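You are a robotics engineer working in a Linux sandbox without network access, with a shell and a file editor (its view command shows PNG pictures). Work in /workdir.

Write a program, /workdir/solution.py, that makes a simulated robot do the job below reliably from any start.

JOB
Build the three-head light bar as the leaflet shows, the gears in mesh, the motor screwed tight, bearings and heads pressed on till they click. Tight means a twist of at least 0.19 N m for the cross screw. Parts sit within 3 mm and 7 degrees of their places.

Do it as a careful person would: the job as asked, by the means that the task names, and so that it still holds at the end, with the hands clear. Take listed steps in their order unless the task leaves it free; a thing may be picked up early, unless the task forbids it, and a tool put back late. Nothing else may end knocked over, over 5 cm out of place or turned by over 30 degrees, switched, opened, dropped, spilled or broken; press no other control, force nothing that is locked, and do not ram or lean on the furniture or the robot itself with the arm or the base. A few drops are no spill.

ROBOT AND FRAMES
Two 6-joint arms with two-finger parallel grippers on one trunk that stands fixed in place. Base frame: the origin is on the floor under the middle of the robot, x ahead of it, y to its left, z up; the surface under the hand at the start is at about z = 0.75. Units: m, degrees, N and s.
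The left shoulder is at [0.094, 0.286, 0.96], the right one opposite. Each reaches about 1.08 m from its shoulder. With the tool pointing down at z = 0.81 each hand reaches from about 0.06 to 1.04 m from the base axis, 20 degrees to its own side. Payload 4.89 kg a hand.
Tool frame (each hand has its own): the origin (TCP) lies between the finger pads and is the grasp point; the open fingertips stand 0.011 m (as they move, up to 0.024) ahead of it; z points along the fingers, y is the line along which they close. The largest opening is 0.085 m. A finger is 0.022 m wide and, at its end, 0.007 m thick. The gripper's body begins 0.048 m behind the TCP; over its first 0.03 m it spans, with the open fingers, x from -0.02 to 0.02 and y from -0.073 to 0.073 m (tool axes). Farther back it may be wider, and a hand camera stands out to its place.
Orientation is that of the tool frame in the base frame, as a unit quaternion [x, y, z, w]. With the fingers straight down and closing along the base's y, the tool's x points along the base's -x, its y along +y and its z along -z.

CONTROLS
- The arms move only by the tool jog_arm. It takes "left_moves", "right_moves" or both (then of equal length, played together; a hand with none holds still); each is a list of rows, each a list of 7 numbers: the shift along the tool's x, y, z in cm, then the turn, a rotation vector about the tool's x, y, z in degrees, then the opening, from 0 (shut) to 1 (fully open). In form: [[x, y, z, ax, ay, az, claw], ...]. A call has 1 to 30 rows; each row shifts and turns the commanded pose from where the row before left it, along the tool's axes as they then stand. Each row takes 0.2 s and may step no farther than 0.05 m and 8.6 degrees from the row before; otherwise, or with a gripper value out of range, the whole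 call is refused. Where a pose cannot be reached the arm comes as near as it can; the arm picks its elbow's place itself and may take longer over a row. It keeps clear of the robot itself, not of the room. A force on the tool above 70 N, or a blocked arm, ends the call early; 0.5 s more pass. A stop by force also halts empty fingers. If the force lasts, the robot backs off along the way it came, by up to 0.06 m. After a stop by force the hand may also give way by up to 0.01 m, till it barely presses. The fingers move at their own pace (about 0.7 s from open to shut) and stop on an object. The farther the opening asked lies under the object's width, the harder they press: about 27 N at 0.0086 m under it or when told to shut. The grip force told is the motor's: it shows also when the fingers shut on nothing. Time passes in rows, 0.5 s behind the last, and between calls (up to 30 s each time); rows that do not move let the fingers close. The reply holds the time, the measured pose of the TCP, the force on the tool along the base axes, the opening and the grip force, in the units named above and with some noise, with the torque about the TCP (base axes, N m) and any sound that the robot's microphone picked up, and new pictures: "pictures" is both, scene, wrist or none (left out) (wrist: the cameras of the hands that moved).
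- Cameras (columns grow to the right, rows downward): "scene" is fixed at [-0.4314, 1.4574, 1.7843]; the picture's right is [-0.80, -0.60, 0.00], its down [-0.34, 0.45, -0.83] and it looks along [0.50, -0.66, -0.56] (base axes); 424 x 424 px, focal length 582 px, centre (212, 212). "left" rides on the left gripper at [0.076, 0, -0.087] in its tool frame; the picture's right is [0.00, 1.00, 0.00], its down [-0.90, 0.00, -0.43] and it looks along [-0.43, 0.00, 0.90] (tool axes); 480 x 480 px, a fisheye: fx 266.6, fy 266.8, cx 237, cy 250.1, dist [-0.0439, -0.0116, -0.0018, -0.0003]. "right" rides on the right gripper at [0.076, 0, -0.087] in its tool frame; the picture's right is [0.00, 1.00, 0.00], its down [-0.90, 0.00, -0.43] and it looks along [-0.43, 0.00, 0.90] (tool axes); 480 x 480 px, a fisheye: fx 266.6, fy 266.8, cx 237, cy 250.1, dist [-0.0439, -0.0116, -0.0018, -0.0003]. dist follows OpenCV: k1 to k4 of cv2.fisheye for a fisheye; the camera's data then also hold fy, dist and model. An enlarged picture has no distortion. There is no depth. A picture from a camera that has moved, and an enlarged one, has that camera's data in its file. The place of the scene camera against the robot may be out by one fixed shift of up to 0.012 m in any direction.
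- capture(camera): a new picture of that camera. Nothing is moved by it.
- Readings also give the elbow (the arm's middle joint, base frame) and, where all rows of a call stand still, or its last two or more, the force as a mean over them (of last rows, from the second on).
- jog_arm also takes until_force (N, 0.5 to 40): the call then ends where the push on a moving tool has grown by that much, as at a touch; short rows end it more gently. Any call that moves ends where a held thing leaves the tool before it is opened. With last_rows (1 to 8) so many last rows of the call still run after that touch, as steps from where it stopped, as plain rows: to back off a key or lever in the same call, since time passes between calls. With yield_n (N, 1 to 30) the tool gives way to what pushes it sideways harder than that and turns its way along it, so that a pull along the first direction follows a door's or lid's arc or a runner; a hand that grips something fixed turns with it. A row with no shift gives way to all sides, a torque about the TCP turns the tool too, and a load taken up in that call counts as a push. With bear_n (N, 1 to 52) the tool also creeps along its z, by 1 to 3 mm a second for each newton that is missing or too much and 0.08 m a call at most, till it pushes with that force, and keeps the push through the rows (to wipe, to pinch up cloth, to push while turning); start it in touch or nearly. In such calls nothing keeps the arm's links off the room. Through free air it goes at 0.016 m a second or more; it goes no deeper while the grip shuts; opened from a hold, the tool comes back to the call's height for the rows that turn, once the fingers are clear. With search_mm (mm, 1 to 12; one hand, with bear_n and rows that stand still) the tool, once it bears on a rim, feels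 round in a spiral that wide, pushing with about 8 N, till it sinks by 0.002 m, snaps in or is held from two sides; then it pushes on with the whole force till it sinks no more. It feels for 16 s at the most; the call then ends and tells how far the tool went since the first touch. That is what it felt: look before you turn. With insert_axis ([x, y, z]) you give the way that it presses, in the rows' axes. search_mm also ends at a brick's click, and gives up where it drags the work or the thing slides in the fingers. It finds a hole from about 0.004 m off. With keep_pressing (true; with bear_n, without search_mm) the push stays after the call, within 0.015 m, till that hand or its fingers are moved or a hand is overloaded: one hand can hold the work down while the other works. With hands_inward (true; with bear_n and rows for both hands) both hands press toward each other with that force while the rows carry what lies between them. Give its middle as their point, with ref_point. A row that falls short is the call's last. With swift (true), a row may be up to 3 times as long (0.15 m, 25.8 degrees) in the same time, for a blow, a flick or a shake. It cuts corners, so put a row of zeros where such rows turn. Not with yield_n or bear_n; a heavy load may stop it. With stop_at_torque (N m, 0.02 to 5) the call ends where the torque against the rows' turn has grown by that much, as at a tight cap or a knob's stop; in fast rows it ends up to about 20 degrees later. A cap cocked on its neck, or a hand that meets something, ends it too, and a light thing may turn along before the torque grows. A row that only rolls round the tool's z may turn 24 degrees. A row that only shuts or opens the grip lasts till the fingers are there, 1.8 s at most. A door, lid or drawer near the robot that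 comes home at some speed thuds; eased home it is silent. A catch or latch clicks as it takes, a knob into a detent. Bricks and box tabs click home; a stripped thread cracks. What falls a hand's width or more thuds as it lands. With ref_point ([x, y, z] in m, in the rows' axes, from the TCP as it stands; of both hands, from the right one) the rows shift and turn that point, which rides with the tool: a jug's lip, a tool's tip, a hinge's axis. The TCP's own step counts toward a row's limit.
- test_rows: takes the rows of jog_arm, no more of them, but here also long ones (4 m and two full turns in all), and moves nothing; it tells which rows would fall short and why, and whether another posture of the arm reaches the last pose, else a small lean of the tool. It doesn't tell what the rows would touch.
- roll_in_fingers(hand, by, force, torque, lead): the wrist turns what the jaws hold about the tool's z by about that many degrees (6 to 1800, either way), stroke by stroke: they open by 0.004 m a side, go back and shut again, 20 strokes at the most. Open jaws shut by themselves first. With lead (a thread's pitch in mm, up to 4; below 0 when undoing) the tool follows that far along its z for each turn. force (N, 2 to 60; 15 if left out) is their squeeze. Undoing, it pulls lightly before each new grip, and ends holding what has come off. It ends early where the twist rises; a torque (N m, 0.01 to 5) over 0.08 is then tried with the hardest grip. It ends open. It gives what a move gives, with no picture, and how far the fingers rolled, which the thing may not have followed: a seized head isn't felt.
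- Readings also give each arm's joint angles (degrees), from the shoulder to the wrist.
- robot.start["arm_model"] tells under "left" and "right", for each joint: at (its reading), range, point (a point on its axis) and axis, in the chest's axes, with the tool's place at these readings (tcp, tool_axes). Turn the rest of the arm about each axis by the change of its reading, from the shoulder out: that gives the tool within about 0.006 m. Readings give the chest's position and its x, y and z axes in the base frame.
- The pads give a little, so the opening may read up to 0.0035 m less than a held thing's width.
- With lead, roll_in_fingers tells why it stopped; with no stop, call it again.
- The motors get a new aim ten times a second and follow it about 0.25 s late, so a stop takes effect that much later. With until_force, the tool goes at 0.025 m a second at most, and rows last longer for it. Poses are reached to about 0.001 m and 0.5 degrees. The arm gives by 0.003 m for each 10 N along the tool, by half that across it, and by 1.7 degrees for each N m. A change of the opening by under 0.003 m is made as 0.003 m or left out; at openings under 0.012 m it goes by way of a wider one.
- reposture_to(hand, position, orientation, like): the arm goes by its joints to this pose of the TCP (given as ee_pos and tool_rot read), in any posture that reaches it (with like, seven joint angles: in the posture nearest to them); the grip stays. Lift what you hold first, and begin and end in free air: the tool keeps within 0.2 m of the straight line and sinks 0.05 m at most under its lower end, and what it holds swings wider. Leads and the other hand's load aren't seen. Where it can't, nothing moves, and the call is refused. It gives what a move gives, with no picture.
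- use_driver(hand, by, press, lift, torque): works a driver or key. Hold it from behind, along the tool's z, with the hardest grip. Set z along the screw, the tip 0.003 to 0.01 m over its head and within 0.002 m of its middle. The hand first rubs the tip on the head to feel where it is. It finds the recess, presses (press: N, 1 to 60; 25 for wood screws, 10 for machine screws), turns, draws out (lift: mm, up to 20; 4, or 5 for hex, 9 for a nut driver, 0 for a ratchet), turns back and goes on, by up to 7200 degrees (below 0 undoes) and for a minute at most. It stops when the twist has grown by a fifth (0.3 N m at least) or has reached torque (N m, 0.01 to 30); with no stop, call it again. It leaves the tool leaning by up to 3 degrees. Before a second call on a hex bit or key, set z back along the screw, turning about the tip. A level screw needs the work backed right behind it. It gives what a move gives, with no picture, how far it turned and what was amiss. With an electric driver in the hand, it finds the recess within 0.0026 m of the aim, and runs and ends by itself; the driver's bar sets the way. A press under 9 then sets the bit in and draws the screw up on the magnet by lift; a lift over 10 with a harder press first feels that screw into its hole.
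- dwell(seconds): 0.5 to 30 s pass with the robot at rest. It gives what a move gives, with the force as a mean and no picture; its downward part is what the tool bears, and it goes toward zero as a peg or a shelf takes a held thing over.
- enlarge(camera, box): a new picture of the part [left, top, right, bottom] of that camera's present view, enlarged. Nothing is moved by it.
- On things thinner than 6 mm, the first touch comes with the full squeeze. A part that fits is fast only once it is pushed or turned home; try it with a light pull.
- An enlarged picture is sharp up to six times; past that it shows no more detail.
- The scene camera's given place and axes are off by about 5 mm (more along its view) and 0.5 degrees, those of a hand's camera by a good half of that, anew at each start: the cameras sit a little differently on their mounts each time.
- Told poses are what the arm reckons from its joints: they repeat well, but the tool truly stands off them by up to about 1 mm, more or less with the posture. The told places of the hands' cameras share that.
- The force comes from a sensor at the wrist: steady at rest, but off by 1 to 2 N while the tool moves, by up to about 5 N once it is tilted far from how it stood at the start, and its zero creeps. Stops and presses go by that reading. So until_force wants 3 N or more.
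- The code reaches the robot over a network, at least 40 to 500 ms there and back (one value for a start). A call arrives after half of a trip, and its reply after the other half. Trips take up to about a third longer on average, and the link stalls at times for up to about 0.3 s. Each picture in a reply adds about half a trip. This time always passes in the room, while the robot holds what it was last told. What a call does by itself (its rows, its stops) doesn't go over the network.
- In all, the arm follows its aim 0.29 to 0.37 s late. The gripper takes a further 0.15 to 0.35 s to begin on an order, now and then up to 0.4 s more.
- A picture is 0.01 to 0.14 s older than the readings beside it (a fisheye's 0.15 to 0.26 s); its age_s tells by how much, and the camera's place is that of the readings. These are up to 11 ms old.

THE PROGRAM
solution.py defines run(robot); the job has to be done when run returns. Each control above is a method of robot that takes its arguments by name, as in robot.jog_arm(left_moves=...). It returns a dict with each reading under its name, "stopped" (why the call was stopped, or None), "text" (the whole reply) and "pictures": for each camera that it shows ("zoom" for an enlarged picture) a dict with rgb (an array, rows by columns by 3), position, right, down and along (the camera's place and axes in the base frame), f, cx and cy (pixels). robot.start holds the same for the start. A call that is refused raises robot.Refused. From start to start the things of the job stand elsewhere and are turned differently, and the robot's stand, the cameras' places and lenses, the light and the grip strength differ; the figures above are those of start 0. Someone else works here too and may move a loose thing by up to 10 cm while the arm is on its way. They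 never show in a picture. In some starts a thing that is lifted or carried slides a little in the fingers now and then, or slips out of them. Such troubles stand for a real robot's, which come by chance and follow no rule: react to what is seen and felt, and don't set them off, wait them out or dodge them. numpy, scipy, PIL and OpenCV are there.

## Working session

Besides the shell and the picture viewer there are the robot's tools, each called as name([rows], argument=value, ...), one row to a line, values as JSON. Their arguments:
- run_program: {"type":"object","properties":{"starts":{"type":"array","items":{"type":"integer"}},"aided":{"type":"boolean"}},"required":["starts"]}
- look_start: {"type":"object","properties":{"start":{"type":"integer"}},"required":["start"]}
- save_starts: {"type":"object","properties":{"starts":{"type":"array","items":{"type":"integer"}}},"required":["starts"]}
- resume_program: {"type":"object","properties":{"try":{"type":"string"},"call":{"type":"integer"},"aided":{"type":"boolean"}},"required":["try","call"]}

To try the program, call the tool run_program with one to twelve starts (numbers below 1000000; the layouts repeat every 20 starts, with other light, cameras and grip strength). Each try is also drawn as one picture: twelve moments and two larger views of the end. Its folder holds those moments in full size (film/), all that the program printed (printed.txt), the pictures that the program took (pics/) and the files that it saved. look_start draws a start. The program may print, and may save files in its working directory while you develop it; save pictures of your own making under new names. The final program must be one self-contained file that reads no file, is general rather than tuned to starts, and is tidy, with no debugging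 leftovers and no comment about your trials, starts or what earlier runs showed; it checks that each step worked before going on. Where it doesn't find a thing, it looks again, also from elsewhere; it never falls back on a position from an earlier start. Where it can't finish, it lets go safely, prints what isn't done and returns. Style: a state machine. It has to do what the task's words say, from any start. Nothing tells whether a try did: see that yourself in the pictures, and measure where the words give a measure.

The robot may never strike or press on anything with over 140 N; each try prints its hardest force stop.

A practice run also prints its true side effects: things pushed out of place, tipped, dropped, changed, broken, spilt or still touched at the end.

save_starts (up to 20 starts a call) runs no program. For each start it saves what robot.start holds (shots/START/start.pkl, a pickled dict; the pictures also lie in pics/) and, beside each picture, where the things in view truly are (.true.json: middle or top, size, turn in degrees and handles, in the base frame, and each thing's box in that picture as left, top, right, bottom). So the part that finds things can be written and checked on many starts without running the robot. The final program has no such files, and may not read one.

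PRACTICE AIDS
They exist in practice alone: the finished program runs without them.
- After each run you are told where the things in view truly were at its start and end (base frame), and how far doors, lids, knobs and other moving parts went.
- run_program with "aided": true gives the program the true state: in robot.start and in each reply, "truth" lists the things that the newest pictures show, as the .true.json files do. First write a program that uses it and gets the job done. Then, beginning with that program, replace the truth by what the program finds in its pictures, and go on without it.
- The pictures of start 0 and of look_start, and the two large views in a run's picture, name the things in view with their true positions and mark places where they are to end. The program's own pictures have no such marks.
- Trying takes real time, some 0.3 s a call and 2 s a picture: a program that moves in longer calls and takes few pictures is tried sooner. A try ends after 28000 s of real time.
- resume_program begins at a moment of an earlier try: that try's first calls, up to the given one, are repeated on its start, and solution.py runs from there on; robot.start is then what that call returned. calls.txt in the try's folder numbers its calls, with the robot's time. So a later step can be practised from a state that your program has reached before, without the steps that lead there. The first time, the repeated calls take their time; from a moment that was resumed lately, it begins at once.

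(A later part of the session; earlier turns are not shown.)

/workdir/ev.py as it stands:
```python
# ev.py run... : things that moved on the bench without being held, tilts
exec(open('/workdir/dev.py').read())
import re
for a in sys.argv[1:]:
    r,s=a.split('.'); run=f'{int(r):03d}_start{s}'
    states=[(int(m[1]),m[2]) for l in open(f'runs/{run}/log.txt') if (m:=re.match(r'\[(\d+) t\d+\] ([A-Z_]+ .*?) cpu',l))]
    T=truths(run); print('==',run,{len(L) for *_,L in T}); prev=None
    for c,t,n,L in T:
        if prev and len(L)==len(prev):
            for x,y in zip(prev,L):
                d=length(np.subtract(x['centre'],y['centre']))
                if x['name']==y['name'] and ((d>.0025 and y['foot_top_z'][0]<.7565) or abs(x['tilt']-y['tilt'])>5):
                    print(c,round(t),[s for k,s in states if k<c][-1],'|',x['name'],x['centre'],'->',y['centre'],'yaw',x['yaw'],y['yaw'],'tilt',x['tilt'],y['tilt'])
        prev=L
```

run_program(starts=[14,15,16,17,18,19,20,21], aided=true)

```text
start 14: the program ran to its end; ended at 1772 s after 727 calls; force stops 0; side effects: none; picture: runs/018_start14/film.png
truly, at the start (base frame, m): short bar chassis middle [0.545, 0.2, 0.783], turned -90.0 degrees; geared spindle middle [0.45, 0.682, 0.785], turned 59.0 degrees; geared spindle middle [0.758, 0.431, 0.785], turned -89.0 degrees; geared spindle middle [0.66, 0.428, 0.791], turned -40.0 degrees; idler gear middle [0.363, 0.362, 0.76], turned -81.0 degrees; motor sleeve middle [0.462, 0.276, 0.763], turned 9.0 degrees; end block middle [0.69, 0.243, 0.768], turned 121.0 degrees; idler gear middle [0.442, 0.343, 0.76], turned 27.0 degrees; motor sleeve middle [0.445, -0.168, 0.763], turned -40.0 degrees; end block middle [0.684, 0.31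, 0.768], turned -90.0 degrees; drive motor middle [0.506, 0.548, 0.772], turned 86.0 degrees; ball bearing middle [0.417, 0.51, 0.756], turned -59.0 degrees; beam head middle [0.572, -0.18, 0.77], turned 33.0 degrees; ball bearing middle [0.73, 0.624, 0.756], turned -94.0 degrees; beam head middle [0.428, -0.106, 0.77], turned -144.0 degrees; ball bearing middle [0.485, 0.468, 0.756], turned -126.0 degrees
truly, at the end (base frame, m): short bar chassis middle [0.545, 0.2, 0.783], turned -90.0 degrees; geared spindle middle [0.545, 0.079, 0.82], turned 41.0 degrees; geared spindle middle [0.545, 0.182, 0.82], turned -90.0 degrees; geared spindle middle [0.545, 0.285, 0.82], turned -41.0 degrees; idler gear middle [0.545, 0.131, 0.805], turned -89.0 degrees; motor sleeve middle [0.508, 0.33, 0.796], turned 138.0 degrees; end block middle [0.545, 0.374, 0.776], turned -90.0 degrees; idler gear middle [0.545, 0.234, 0.805], turned -50.0 degrees; motor sleeve middle [0.582, 0.329, 0.796], turned -41.0 degrees; end block middle [0.534, -0.094, 0.768], turned 90.0 degrees; drive motor middle [0.545, 0.33, 0.817], turned -90.0 degrees; beam head middle [0.545, 0.182, 0.865], turned 32.0 degrees; beam head middle [0.545, 0.285, 0.865], turned -134.0 degrees; beam head middle [0.545, 0.079, 0.865], turned 153.0 degrees; cross screw middle [0.582, 0.33, 0.809], turned -53.0 degrees
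[64 t159 bearing1_fetch] fetch: the fingers missed the bearing
[408 t1010 screw2tight_drive] drive: the screw does not go in: the bit has found no recess
[555 t1385 endblock2_align] align: the end block does not sit in the fingers as it should
[558 t1389 endblock2_align] align: the end block does not sit in the fingers as it should
[611 t1508 endblock2_align] align: the left arm stopped: stopped in row 1 (left hand): the held thing left the tool; the commanded pose is now the measured one
[664 t1623 endblock2_align] align: the end block does not sit in the fingers as it should
[719 t1750 endblock2_align] align: the end block does not sit in the fingers as it should
[727 t1772 endblock2_finish] Not done: end block 2

start 15: the program ran to its end; ended at 2125 s after 846 calls; force stops 0; side effects: none; picture: runs/018_start15/film.png
truly, at the start (base frame, m): short bar chassis middle [0.395, 0.06, 0.783], turned -90.0 degrees; geared spindle middle [0.738, 0.307, 0.785], turned -154.0 degrees; geared spindle middle [0.3, 0.461, 0.785], turned 9.0 degrees; geared spindle middle [0.643, 0.311, 0.785], turned 162.0 degrees; idler gear middle [0.236, 0.187, 0.76], turned 175.0 degrees; motor sleeve middle [0.276, 0.043, 0.763], turned 139.0 degrees; end block middle [0.558, 0.178, 0.768], turned 147.0 degrees; idler gear middle [0.291, 0.109, 0.76], turned -90.0 degrees; motor sleeve middle [0.245, -0.026, 0.763], turned 155.0 degrees; end block middle [0.378, -0.203, 0.768], turned -78.0 degrees; drive motor middle [0.27, 0.34, 0.772], turned 32.0 degrees; ball bearing middle [0.423, 0.379, 0.756], turned 46.0 degrees; beam head middle [0.262, -0.236, 0.77], turned 55.0 degrees; ball bearing middle [0.424, 0.464, 0.756], turned -115.0 degrees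; beam head middle [0.413, -0.334, 0.77], turned 5.0 degrees; ball bearing middle [0.299, 0.207, 0.756], turned -4.0 degrees
truly, at the end (base frame, m): short bar chassis middle [0.395, 0.06, 0.783], turned -90.0 degrees; geared spindle middle [0.395, 0.042, 0.82], turned -155.0 degrees; geared spindle middle [0.395, -0.061, 0.82], turned 74.0 degrees; geared spindle middle [0.395, 0.145, 0.82], turned 106.0 degrees; idler gear middle [0.395, -0.011, 0.805], turned 170.0 degrees; end block middle [0.394, 0.233, 0.776], turned 90.0 degrees; idler gear middle [0.395, 0.093, 0.805], turned -50.0 degrees; motor sleeve middle [0.431, 0.189, 0.796], turned 174.0 degrees; end block middle [0.395, -0.114, 0.776], turned -90.0 degrees; drive motor middle [0.394, 0.189, 0.817], turned -91.0 degrees; beam head middle [0.395, -0.062, 0.865], turned 55.0 degrees; beam head middle [0.395, 0.145, 0.865], turned -84.0 degrees; beam head middle [0.395, 0.042, 0.865], turned 120.0 degrees; cross screw middle [0.431, 0.189, 0.809], turned -100.0 degrees
[89 t208 bearing2_fetch] fetch: the left arm stopped: stopped in row 3 (left hand): the held thing left the tool; the commanded pose is now the measured one
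[136 t315 bearing2_fetch] fetch: the fingers missed the bearing
[402 t862 motor1_fetch] fetch: the left arm stopped: stopped in row 3 (left hand): the held thing left the tool; the commanded pose is now the measured one
[409 t878 motor1_fetch] fetch: the motor is not where it was
[515 t1098 screw1tight_fetch] fetch: something has been moved near the driver
[558 t1199 screw1tight_fetch] fetch: the driver is not where it was
[600 t1296 screw1tight_fetch] fetch: the driver is not where it was
[846 t2125 end_finish] The light bar is built.

start 16: the program ran to its end; ended at 959 s after 455 calls; force stops 0; side effects: none; picture: runs/018_start16/film.png
truly, at the start (base frame, m): short bar chassis middle [0.445, 0.15, 0.783], turned -90.0 degrees; geared spindle middle [0.589, 0.615, 0.785], turned 160.0 degrees; geared spindle middle [0.68, 0.504, 0.785], turned 103.0 degrees; geared spindle middle [0.56, 0.378, 0.791], turned -40.0 degrees; idler gear middle [0.32, 0.071, 0.76], turned 170.0 degrees; motor sleeve middle [0.296, 0.13, 0.763], turned -52.0 degrees; end block middle [0.581, 0.219, 0.768], turned 158.0 degrees; idler gear middle [0.315, 0.237, 0.76], turned -10.0 degrees; motor sleeve middle [0.381, 0.382, 0.763], turned 162.0 degrees; end block middle [0.635, 0.093, 0.768], turned -125.0 degrees; drive motor middle [0.283, 0.423, 0.772], turned 170.0 degrees; ball bearing middle [0.432, 0.466, 0.756], turned 137.0 degrees; beam head middle [0.39, -0.217, 0.77], turned -161.0 degrees; ball bearing middle [0.661, 0.193, 0.756], turned 20.0 degrees; beam head middle [0.305, -0.18, 0.77], turned 111.0 degrees; ball bearing middle [0.645, 0.4, 0.756], turned 170.0 degrees
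truly, at the end (base frame, m): short bar chassis middle [0.445, 0.15, 0.783], turned -90.0 degrees; geared spindle middle [0.445, 0.132, 0.82], turned 107.0 degrees; geared spindle middle [0.445, 0.235, 0.82], turned -41.0 degrees; motor sleeve middle [0.481, 0.279, 0.796], turned -53.0 degrees; end block middle [0.581, 0.219, 0.768], turned 158.0 degrees; idler gear middle [0.445, 0.184, 0.805], turned -90.0 degrees; motor sleeve middle [0.408, 0.28, 0.796], turned -108.0 degrees; end block middle [0.635, 0.093, 0.768], turned -125.0 degrees; drive motor middle [0.445, 0.28, 0.817], turned 90.0 degrees; beam head middle [0.39, -0.217, 0.77], turned -161.0 degrees; beam head middle [0.458, -0.137, 0.77], turned 24.0 degrees; cross screw middle [0.407, 0.279, 0.815], turned 126.0 degrees
[299 t612 screw2_choose] choose: no screw is in sight
[338 t688 screw2_choose] choose: no screw is in sight
[376 t772 screw2_choose] choose: no screw is in sight
[415 t860 screw2_choose] choose: no screw is in sight
[453 t944 screw2_choose] choose: no screw is in sight
[455 t959 screw2_finish] Not done: screw 2, screw 1 tight, screw 2 tight, driver back in its stand, head 1, head 2, head 3, end block 1, end block 2

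start 17: the program ran to its end; ended at 1278 s after 495 calls; force stops 0; side effects: lb end1 is still touched; picture: runs/018_start17/film.png
truly, at the start (base frame, m): short bar chassis middle [0.432, 0.214, 0.783], turned -95.0 degrees; geared spindle middle [0.345, 0.683, 0.785], turned -177.0 degrees; geared spindle middle [0.66, 0.505, 0.785], turned -171.0 degrees; geared spindle middle [0.56, 0.428, 0.791], turned -40.0 degrees; idler gear middle [0.313, 0.271, 0.76], turned 94.0 degrees; motor sleeve middle [0.3, -0.072, 0.763], turned -11.0 degrees; end block middle [0.533, 0.26, 0.768], turned -5.0 degrees; idler gear middle [0.413, -0.067, 0.76], turned -95.0 degrees; motor sleeve middle [0.323, 0.374, 0.763], turned 14.0 degrees; end block middle [0.64, 0.264, 0.768], turned 167.0 degrees; drive motor middle [0.309, 0.459, 0.772], turned -97.0 degrees; ball bearing middle [0.622, 0.624, 0.756], turned 147.0 degrees; beam head middle [0.557, 0.161, 0.77], turned 4.0 degrees; ball bearing middle [0.341, 0.529, 0.756], turned -117.0 degrees; beam head middle [0.365, -0.173, 0.77], turned 164.0 degrees; ball bearing middle [0.431, 0.55, 0.756], turned -96.0 degrees
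truly, at the end (base frame, m): short bar chassis middle [0.432, 0.213, 0.783], turned -95.0 degrees; geared spindle middle [0.422, 0.093, 0.82], turned -177.0 degrees; geared spindle middle [0.431, 0.195, 0.82], turned -177.0 degrees; geared spindle middle [0.44, 0.299, 0.82], turned -29.0 degrees; idler gear middle [0.435, 0.247, 0.805], turned 165.0 degrees; motor sleeve middle [0.406, 0.346, 0.796], turned -82.0 degrees; end block middle [0.533, 0.26, 0.768], turned -5.0 degrees; idler gear middle [0.426, 0.144, 0.805], turned -95.0 degrees; motor sleeve middle [0.48, 0.339, 0.796], turned 17.0 degrees; end block middle [0.458, 0.42, 1.095], turned -73.0 degrees; drive motor middle [0.444, 0.342, 0.817], turned 85.0 degrees; beam head middle [0.44, 0.299, 0.865], turned 49.0 degrees; beam head middle [0.431, 0.195, 0.865], turned 169.0 degrees; beam head middle [0.422, 0.093, 0.865], turned 11.0 degrees; cross screw middle [0.48, 0.339, 0.809], turned -152.0 degrees; cross screw middle [0.407, 0.346, 0.809], turned -58.0 degrees
[488 t1260 endblock1_seat] seat: the left arm stopped: it fell short
[489 t1263 endblock1_align] align: the left arm finds no way
[490 t1265 endblock1_set_down] set_down: the left arm finds no way
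[491 t1267 endblock1_align] align: the left arm finds no way
[492 t1270 endblock1_set_down] set_down: the left arm finds no way
[493 t1272 endblock1_set_down] set_down: the left arm finds no way
[494 t1274 endblock1_set_down] set_down: the left arm finds no way
[495 t1278 endblock1_set_down] set_down: the left arm finds no way
[495 t1278 endblock1_set_down] Not done: end block 1, end block 2

start 18: the program ran to its end; ended at 648 s after 314 calls; force stops 0; side effects: none; picture: runs/018_start18/film.png
truly, at the start (base frame, m): short bar chassis middle [0.488, 0.122, 0.783], turned -90.0 degrees; geared spindle middle [0.506, 0.372, 0.785], turned 175.0 degrees; geared spindle middle [0.601, 0.453, 0.791], turned -57.0 degrees; geared spindle middle [0.697, 0.281, 0.785], turned 12.0 degrees; idler gear middle [0.386, 0.342, 0.76], turned 105.0 degrees; motor sleeve middle [0.383, 0.423, 0.763], turned -26.0 degrees; end block middle [0.582, 0.259, 0.768], turned 168.0 degrees; idler gear middle [0.347, 0.075, 0.76], turned -55.0 degrees; motor sleeve middle [0.576, 0.062, 0.763], turned 120.0 degrees; end block middle [0.424, -0.185, 0.768], turned 3.0 degrees; drive motor middle [0.579, 0.629, 0.772], turned 112.0 degrees; ball bearing middle [0.331, 0.271, 0.756], turned 136.0 degrees; beam head middle [0.698, -0.242, 0.77], turned 142.0 degrees; ball bearing middle [0.708, 0.538, 0.756], turned 80.0 degrees; beam head middle [0.7, 0.134, 0.77], turned -107.0 degrees; ball bearing middle [0.416, 0.495, 0.756], turned 140.0 degrees
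truly, at the end (base frame, m): short bar chassis middle [0.489, 0.122, 0.783], turned -90.0 degrees; geared spindle middle [0.488, 0.207, 0.82], turned 172.0 degrees; geared spindle middle [0.601, 0.453, 0.791], turned -57.0 degrees; geared spindle middle [0.622, 0.168, 0.784], turned 15.0 degrees; end block middle [0.582, 0.259, 0.768], turned 168.0 degrees; motor sleeve middle [0.576, 0.062, 0.763], turned 120.0 degrees; end block middle [0.424, -0.185, 0.768], turned 3.0 degrees; drive motor middle [0.579, 0.629, 0.772], turned 112.0 degrees; beam head middle [0.698, -0.242, 0.77], turned 142.0 degrees; ball bearing middle [0.489, 0.001, 0.789], turned 77.0 degrees; beam head middle [0.7, 0.134, 0.77], turned -107.0 degrees; ball bearing middle [0.489, 0.104, 0.789], turned 137.0 degrees; beam head middle [0.644, 0.014, 0.77], turned -37.0 degrees
[169 t327 spindle2_seat] seat: the spindle does not go in
[181 t359 spindle2_seat] seat: the spindle does not go in
[228 t462 spindle2_fetch] fetch: the spindle is not where it was
[270 t552 spindle2_fetch] fetch: the spindle is not where it was
[312 t641 spindle2_fetch] fetch: the spindle is not where it was
[314 t648 spindle2_finish] Not done: spindle 2, spindle 3, idler 1, idler 2, sleeve 1, sleeve 2, motor 1, screw 1, screw 2, screw 1 tight, screw 2 tight, driver back in its stan

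start 19: the program ran to its end; ended at 1530 s after 550 calls; force stops 0; side effects: lb tools pz is still touched; picture: runs/018_start19/film.png
truly, at the start (base frame, m): short bar chassis middle [0.553, 0.015, 0.783], turned -88.0 degrees; geared spindle middle [0.624, 0.539, 0.785], turned -118.0 degrees; geared spindle middle [0.788, 0.358, 0.785], turned 44.0 degrees; geared spindle middle [0.562, 0.296, 0.785], turned 80.0 degrees; idler gear middle [0.467, 0.444, 0.76], turned -5.0 degrees; motor sleeve middle [0.372, -0.047, 0.763], turned -175.0 degrees; end block middle [0.685, 0.174, 0.768], turned 137.0 degrees; idler gear middle [0.438, 0.311, 0.76], turned -5.0 degrees; motor sleeve middle [0.633, -0.224, 0.763], turned -60.0 degrees; end block middle [0.713, 0.072, 0.768], turned -69.0 degrees; drive motor middle [0.395, 0.176, 0.772], turned -163.0 degrees; ball bearing middle [0.409, 0.401, 0.756], turned -7.0 degrees; beam head middle [0.609, -0.285, 0.77], turned -179.0 degrees; ball bearing middle [0.539, 0.4, 0.756], turned -109.0 degrees; beam head middle [0.721, -0.064, 0.77], turned -69.0 degrees; ball bearing middle [0.804, 0.272, 0.756], turned -22.0 degrees
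truly, at the end (base frame, m): short bar chassis middle [0.553, 0.016, 0.783], turned -88.0 degrees; geared spindle middle [0.558, -0.106, 0.82], turned -104.0 degrees; geared spindle middle [0.553, -0.002, 0.82], turned 43.0 degrees; geared spindle middle [0.55, 0.101, 0.82], turned 76.0 degrees; idler gear middle [0.555, -0.054, 0.805], turned -8.0 degrees; motor sleeve middle [0.512, 0.144, 0.796], turned 107.0 degrees; end block middle [0.685, 0.174, 0.768], turned 137.0 degrees; idler gear middle [0.552, 0.049, 0.805], turned 72.0 degrees; motor sleeve middle [0.585, 0.146, 0.796], turned -78.0 degrees; end block middle [0.713, 0.072, 0.768], turned -69.0 degrees; drive motor middle [0.548, 0.145, 0.817], turned 91.0 degrees; beam head middle [0.609, -0.285, 0.77], turned -179.0 degrees; beam head middle [0.721, -0.064, 0.77], turned -69.0 degrees; beam head middle [0.433, -0.243, 0.77], turned -53.0 degrees; cross screw middle [0.586, 0.146, 0.815], turned -78.0 degrees; cross screw middle [0.512, 0.144, 0.809], turned -34.0 degrees
[88 t223 bearing2_fetch] fetch: the fingers missed the bearing
[134 t330 bearing2_align] align: the left arm stopped: stopped in row 8 (left hand): the held thing left the tool; the commanded pose is now the measured one
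[430 t996 screw1tight_drive] drive: the screw does not go in: the bit has found no recess
[440 t1074 screw1tight_drive] drive: the screw does not go in: the bit has found no recess
[450 t1146 screw1tight_drive] drive: the screw does not go in: the bit slips
[484 t1328 screw2tight_drive] drive: the screw does not go in: the bit slips
[494 t1376 screw2tight_drive] drive: the screw does not go in: the work gives way under the push
[506 t1446 screw2tight_drive] drive: the screw does not go in: the bit has slid off the head
[516 t1468 screw2tight_stow] stow: the driver does not go into its stand
[526 t1490 screw2tight_stow] stow: the driver does not go into its stand
[534 t1504 screw2tight_stow] stow: the driver does not go into its stand
[542 t1517 screw2tight_stow] stow: the driver does not go into its stand
[550 t1530 screw2tight_stow] stow: the driver does not go into its stand
[550 t1530 screw2tight_stow] Not done: screw 2 tight, driver back in its stand, head 1, head 2, head 3, end block 1, end block 2

start 20: the program ran to its end; ended at 959 s after 388 calls; force stops 0; side effects: lb tools pz is still touched; picture: runs/018_start20/film.png
truly, at the start (base frame, m): short bar chassis middle [0.563, 0.255, 0.783], turned -89.0 degrees; geared spindle middle [0.81, 0.548, 0.785], turned 124.0 degrees; geared spindle middle [0.439, 0.401, 0.785], turned 64.0 degrees; geared spindle middle [0.42, 0.533, 0.785], turned -135.0 degrees; idler gear middle [0.707, 0.381, 0.76], turned -46.0 degrees; motor sleeve middle [0.444, 0.2, 0.763], turned 49.0 degrees; end block middle [0.718, 0.29, 0.768], turned -57.0 degrees; idler gear middle [0.747, 0.138, 0.76], turned -29.0 degrees; motor sleeve middle [0.758, 0.065, 0.763], turned -44.0 degrees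; end block middle [0.67, 0.175, 0.768], turned 2.0 degrees; drive motor middle [0.465, 0.729, 0.772], turned -157.0 degrees; ball bearing middle [0.498, 0.58, 0.756], turned -11.0 degrees; beam head middle [0.422, -0.107, 0.77], turned 120.0 degrees; ball bearing middle [0.735, 0.533, 0.756], turned -36.0 degrees; beam head middle [0.549, -0.04, 0.77], turned -2.0 degrees; ball bearing middle [0.642, 0.726, 0.756], turned -75.0 degrees
truly, at the end (base frame, m): short bar chassis middle [0.563, 0.255, 0.783], turned -89.0 degrees; geared spindle middle [0.565, 0.134, 0.82], turned 123.0 degrees; geared spindle middle [0.562, 0.341, 0.82], turned 58.0 degrees; geared spindle middle [0.564, 0.237, 0.82], turned -122.0 degrees; idler gear middle [0.563, 0.289, 0.805], turned 31.0 degrees; motor sleeve middle [0.524, 0.384, 0.796], turned -30.0 degrees; end block middle [0.718, 0.29, 0.768], turned -57.0 degrees; idler gear middle [0.564, 0.186, 0.805], turned -29.0 degrees; motor sleeve middle [0.598, 0.385, 0.796], turned -43.0 degrees; end block middle [0.67, 0.175, 0.768], turned 2.0 degrees; drive motor middle [0.561, 0.385, 0.817], turned 91.0 degrees; beam head middle [0.422, -0.107, 0.77], turned 120.0 degrees; beam head middle [0.549, -0.04, 0.77], turned -2.0 degrees; beam head middle [0.619, -0.252, 0.77], turned -27.0 degrees; cross screw middle [0.598, 0.385, 0.809], turned 100.0 degrees; cross screw middle [0.524, 0.384, 0.809], turned 9.0 degrees
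[367 t928 driverbackinit_stow] stow: the driver does not sit in the fingers as it should
[370 t932 driverbackinit_stow] stow: the driver does not sit in the fingers as it should
[373 t937 driverbackinit_stow] stow: the driver does not sit in the fingers as it should
[376 t941 driverbackinit_stow] stow: the driver does not sit in the fingers as it should
[379 t946 driverbackinit_stow] stow: the driver does not sit in the fingers as it should
[382 t950 driverbackinit_stow] stow: the driver does not sit in the fingers as it should
[385 t955 driverbackinit_stow] stow: the driver does not sit in the fingers as it should
[388 t959 driverbackinit_stow] stow: the driver does not sit in the fingers as it should
[388 t959 driverbackinit_stow] Not done: driver back in its stand, head 1, head 2, head 3, end block 1, end block 2

start 21: the program ran to its end; ended at 1603 s after 647 calls; force stops 0; side effects: none; picture: runs/018_start21/film.png
truly, at the start (base frame, m): short bar chassis middle [0.445, 0.1, 0.783], turned -90.0 degrees; geared spindle middle [0.534, 0.497, 0.791], turned -98.0 degrees; geared spindle middle [0.524, 0.426, 0.791], turned -73.0 degrees; geared spindle middle [0.74, 0.409, 0.785], turned 68.0 degrees; idler gear middle [0.289, 0.144, 0.76], turned 30.0 degrees; motor sleeve middle [0.539, 0.012, 0.763], turned 73.0 degrees; end block middle [0.524, 0.181, 0.768], turned 4.0 degrees; idler gear middle [0.307, 0.026, 0.76], turned 34.0 degrees; motor sleeve middle [0.366, -0.234, 0.763], turned 19.0 degrees; end block middle [0.619, 0.189, 0.768], turned 155.0 degrees; drive motor middle [0.292, 0.293, 0.772], turned 36.0 degrees; ball bearing middle [0.628, 0.363, 0.756], turned 80.0 degrees; beam head middle [0.468, -0.146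, 0.77], turned 99.0 degrees; ball bearing middle [0.312, 0.539, 0.756], turned -112.0 degrees; beam head middle [0.393, -0.361, 0.77], turned -147.0 degrees; ball bearing middle [0.296, 0.413, 0.756], turned -148.0 degrees
truly, at the end (base frame, m): short bar chassis middle [0.445, 0.1, 0.783], turned -90.0 degrees; geared spindle middle [0.445, 0.082, 0.82], turned -90.0 degrees; geared spindle middle [0.445, 0.185, 0.82], turned -138.0 degrees; geared spindle middle [0.445, -0.021, 0.82], turned 58.0 degrees; idler gear middle [0.445, 0.134, 0.805], turned -50.0 degrees; motor sleeve middle [0.408, 0.229, 0.796], turned 155.0 degrees; end block middle [0.445, -0.074, 0.776], turned 90.0 degrees; idler gear middle [0.445, 0.03, 0.805], turned 30.0 degrees; motor sleeve middle [0.482, 0.23, 0.796], turned 20.0 degrees; end block middle [0.444, 0.274, 0.776], turned 91.0 degrees; drive motor middle [0.445, 0.229, 0.817], turned -90.0 degrees; beam head middle [0.445, 0.185, 0.865], turned 119.0 degrees; beam head middle [0.445, 0.082, 0.865], turned -147.0 degrees; beam head middle [0.445, -0.021, 0.865], turned 174.0 degrees
[372 t805 screw1tight_drive] drive: the screw does not go in: the bit has slid off the head
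[466 t1233 head2_fetch] fetch: the fingers missed the head
[574 t1438 endblock2_choose] choose: the hands cannot get at a end block
[647 t1603 end_finish] The light bar is built.
```

```bash
cd /workdir; python3 ev.py 18.14 18.15 18.16 18.17 18.18 18.19 18.20 18.21 | cut -c1-170 | head -70
```

```text
== 018_start14 {16}
60 152 FETCH bearing 1 | ball bearing [0.485, 0.468, 0.756] -> [0.434, 0.459, 0.756] yaw -126.0 -126.0 tilt 0 0
561 1398 SET_DOWN end block 2 | end block [0.534, -0.095, 0.788] -> [0.534, -0.095, 0.768] yaw 90.0 90.0 tilt 0 0
610 1507 FETCH end block 2 | end block [0.534, -0.095, 0.768] -> [0.543, -0.094, 0.768] yaw 90.0 90.0 tilt 0 0
667 1632 SET_DOWN end block 2 | end block [0.535, -0.094, 0.788] -> [0.535, -0.095, 0.768] yaw -90.0 -90.0 tilt 0 0
722 1758 SET_DOWN end block 2 | end block [0.534, -0.094, 0.788] -> [0.534, -0.094, 0.768] yaw 90.0 90.0 tilt 0 0
== 018_start15 {16}
133 309 FETCH bearing 2 | ball bearing [0.422, 0.379, 0.756] -> [0.336, 0.345, 0.756] yaw 46.0 47.0 tilt 0 0
210 473 SET_DOWN bearing 3 | ball bearing [0.369, 0.298, 0.776] -> [0.369, 0.298, 0.756] yaw 47.0 47.0 tilt 0 0
290 640 SET_DOWN spindle 3 | geared spindle [0.592, 0.059, 0.802] -> [0.591, 0.06, 0.785] yaw 21.0 21.0 tilt 0 0
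456 988 SET_DOWN motor 1 | drive motor [0.39, 0.358, 0.793] -> [0.39, 0.358, 0.773] yaw 40.0 40.0 tilt 0 0
769 1973 SET_DOWN head 3 | beam head [0.369, -0.302, 0.79] -> [0.37, -0.302, 0.77] yaw 55.0 55.0 tilt 0 0
== 018_start16 {16}
264 548 SET_DOWN motor 1 | drive motor [0.394, 0.434, 0.792] -> [0.395, 0.435, 0.773] yaw 160.0 160.0 tilt 0 0
== 018_start17 {16}
251 520 SET_DOWN sleeve 2 | motor sleeve [0.43, 0.466, 0.784] -> [0.43, 0.466, 0.763] yaw 13.0 13.0 tilt 0 0
280 579 SET_DOWN motor 1 | drive motor [0.39, 0.506, 0.793] -> [0.39, 0.506, 0.772] yaw -100.0 -100.0 tilt 0 0
== 018_start18 {16}
184 368 SET_DOWN spindle 2 | geared spindle [0.667, 0.241, 0.804] -> [0.666, 0.241, 0.785] yaw 16.0 16.0 tilt 2 2
227 462 FETCH spindle 2 | geared spindle [0.665, 0.24, 0.785] -> [0.622, 0.169, 0.784] yaw 16.0 15.0 tilt 0 20
== 018_start19 {16}
85 217 FETCH bearing 2 | ball bearing [0.409, 0.401, 0.756] -> [0.412, 0.49, 0.756] yaw -7.0 -10.0 tilt 0 0
134 330 ALIGN bearing 2 | ball bearing [0.804, 0.273, 0.785] -> [0.742, 0.205, 0.756] yaw -22.0 -42.0 tilt 0 0
== 018_start20 {16}
== 018_start21 {16}
90 199 SET_DOWN bearing 2 | ball bearing [0.386, 0.362, 0.776] -> [0.385, 0.362, 0.756] yaw -148.0 -148.0 tilt 0 0
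128 262 SET_DOWN bearing 3 | ball bearing [0.344, 0.202, 0.777] -> [0.345, 0.202, 0.756] yaw -112.0 -112.0 tilt 0 0
300 580 SET_DOWN motor 1 | drive motor [0.385, 0.382, 0.792] -> [0.385, 0.383, 0.773] yaw 40.0 40.0 tilt 0 0
372 805 DRIVE screw 1 tight | drive motor [0.445, 0.229, 0.817] -> [0.445, 0.228, 0.819] yaw -90.0 -90.0 tilt 0 10
373 807 RECOVER screw 1 tight | drive motor [0.445, 0.228, 0.819] -> [0.445, 0.23, 0.817] yaw -90.0 -89.0 tilt 10 0
463 1226 FETCH head 2 | beam head [0.393, -0.361, 0.77] -> [0.349, -0.314, 0.77] yaw -147.0 -147.0 tilt 0 0
624 1551 SET_DOWN end block 2 | end block [0.606, 0.063, 0.788] -> [0.606, 0.063, 0.768] yaw 10.0 10.0 tilt 0 0
```

```bash
cd /workdir && ls && wc -l src/*.py
```

```text
__pycache__
build.sh
dev.py
devlog.py
ev.py
exp1.py
exp_common.py
lib0.py
mont.py
ms.py
pics
runs
shots
show.sh
solution.py
src
start0
sv.py
tmp
v.py
  159 src/10_geometry.py
  150 src/20_shapes.py
  164 src/30_fit.py
  266 src/40_survey.py
  193 src/50_arm.py
  223 src/60_plan.py
  418 src/70_job.py
 1573 total
```

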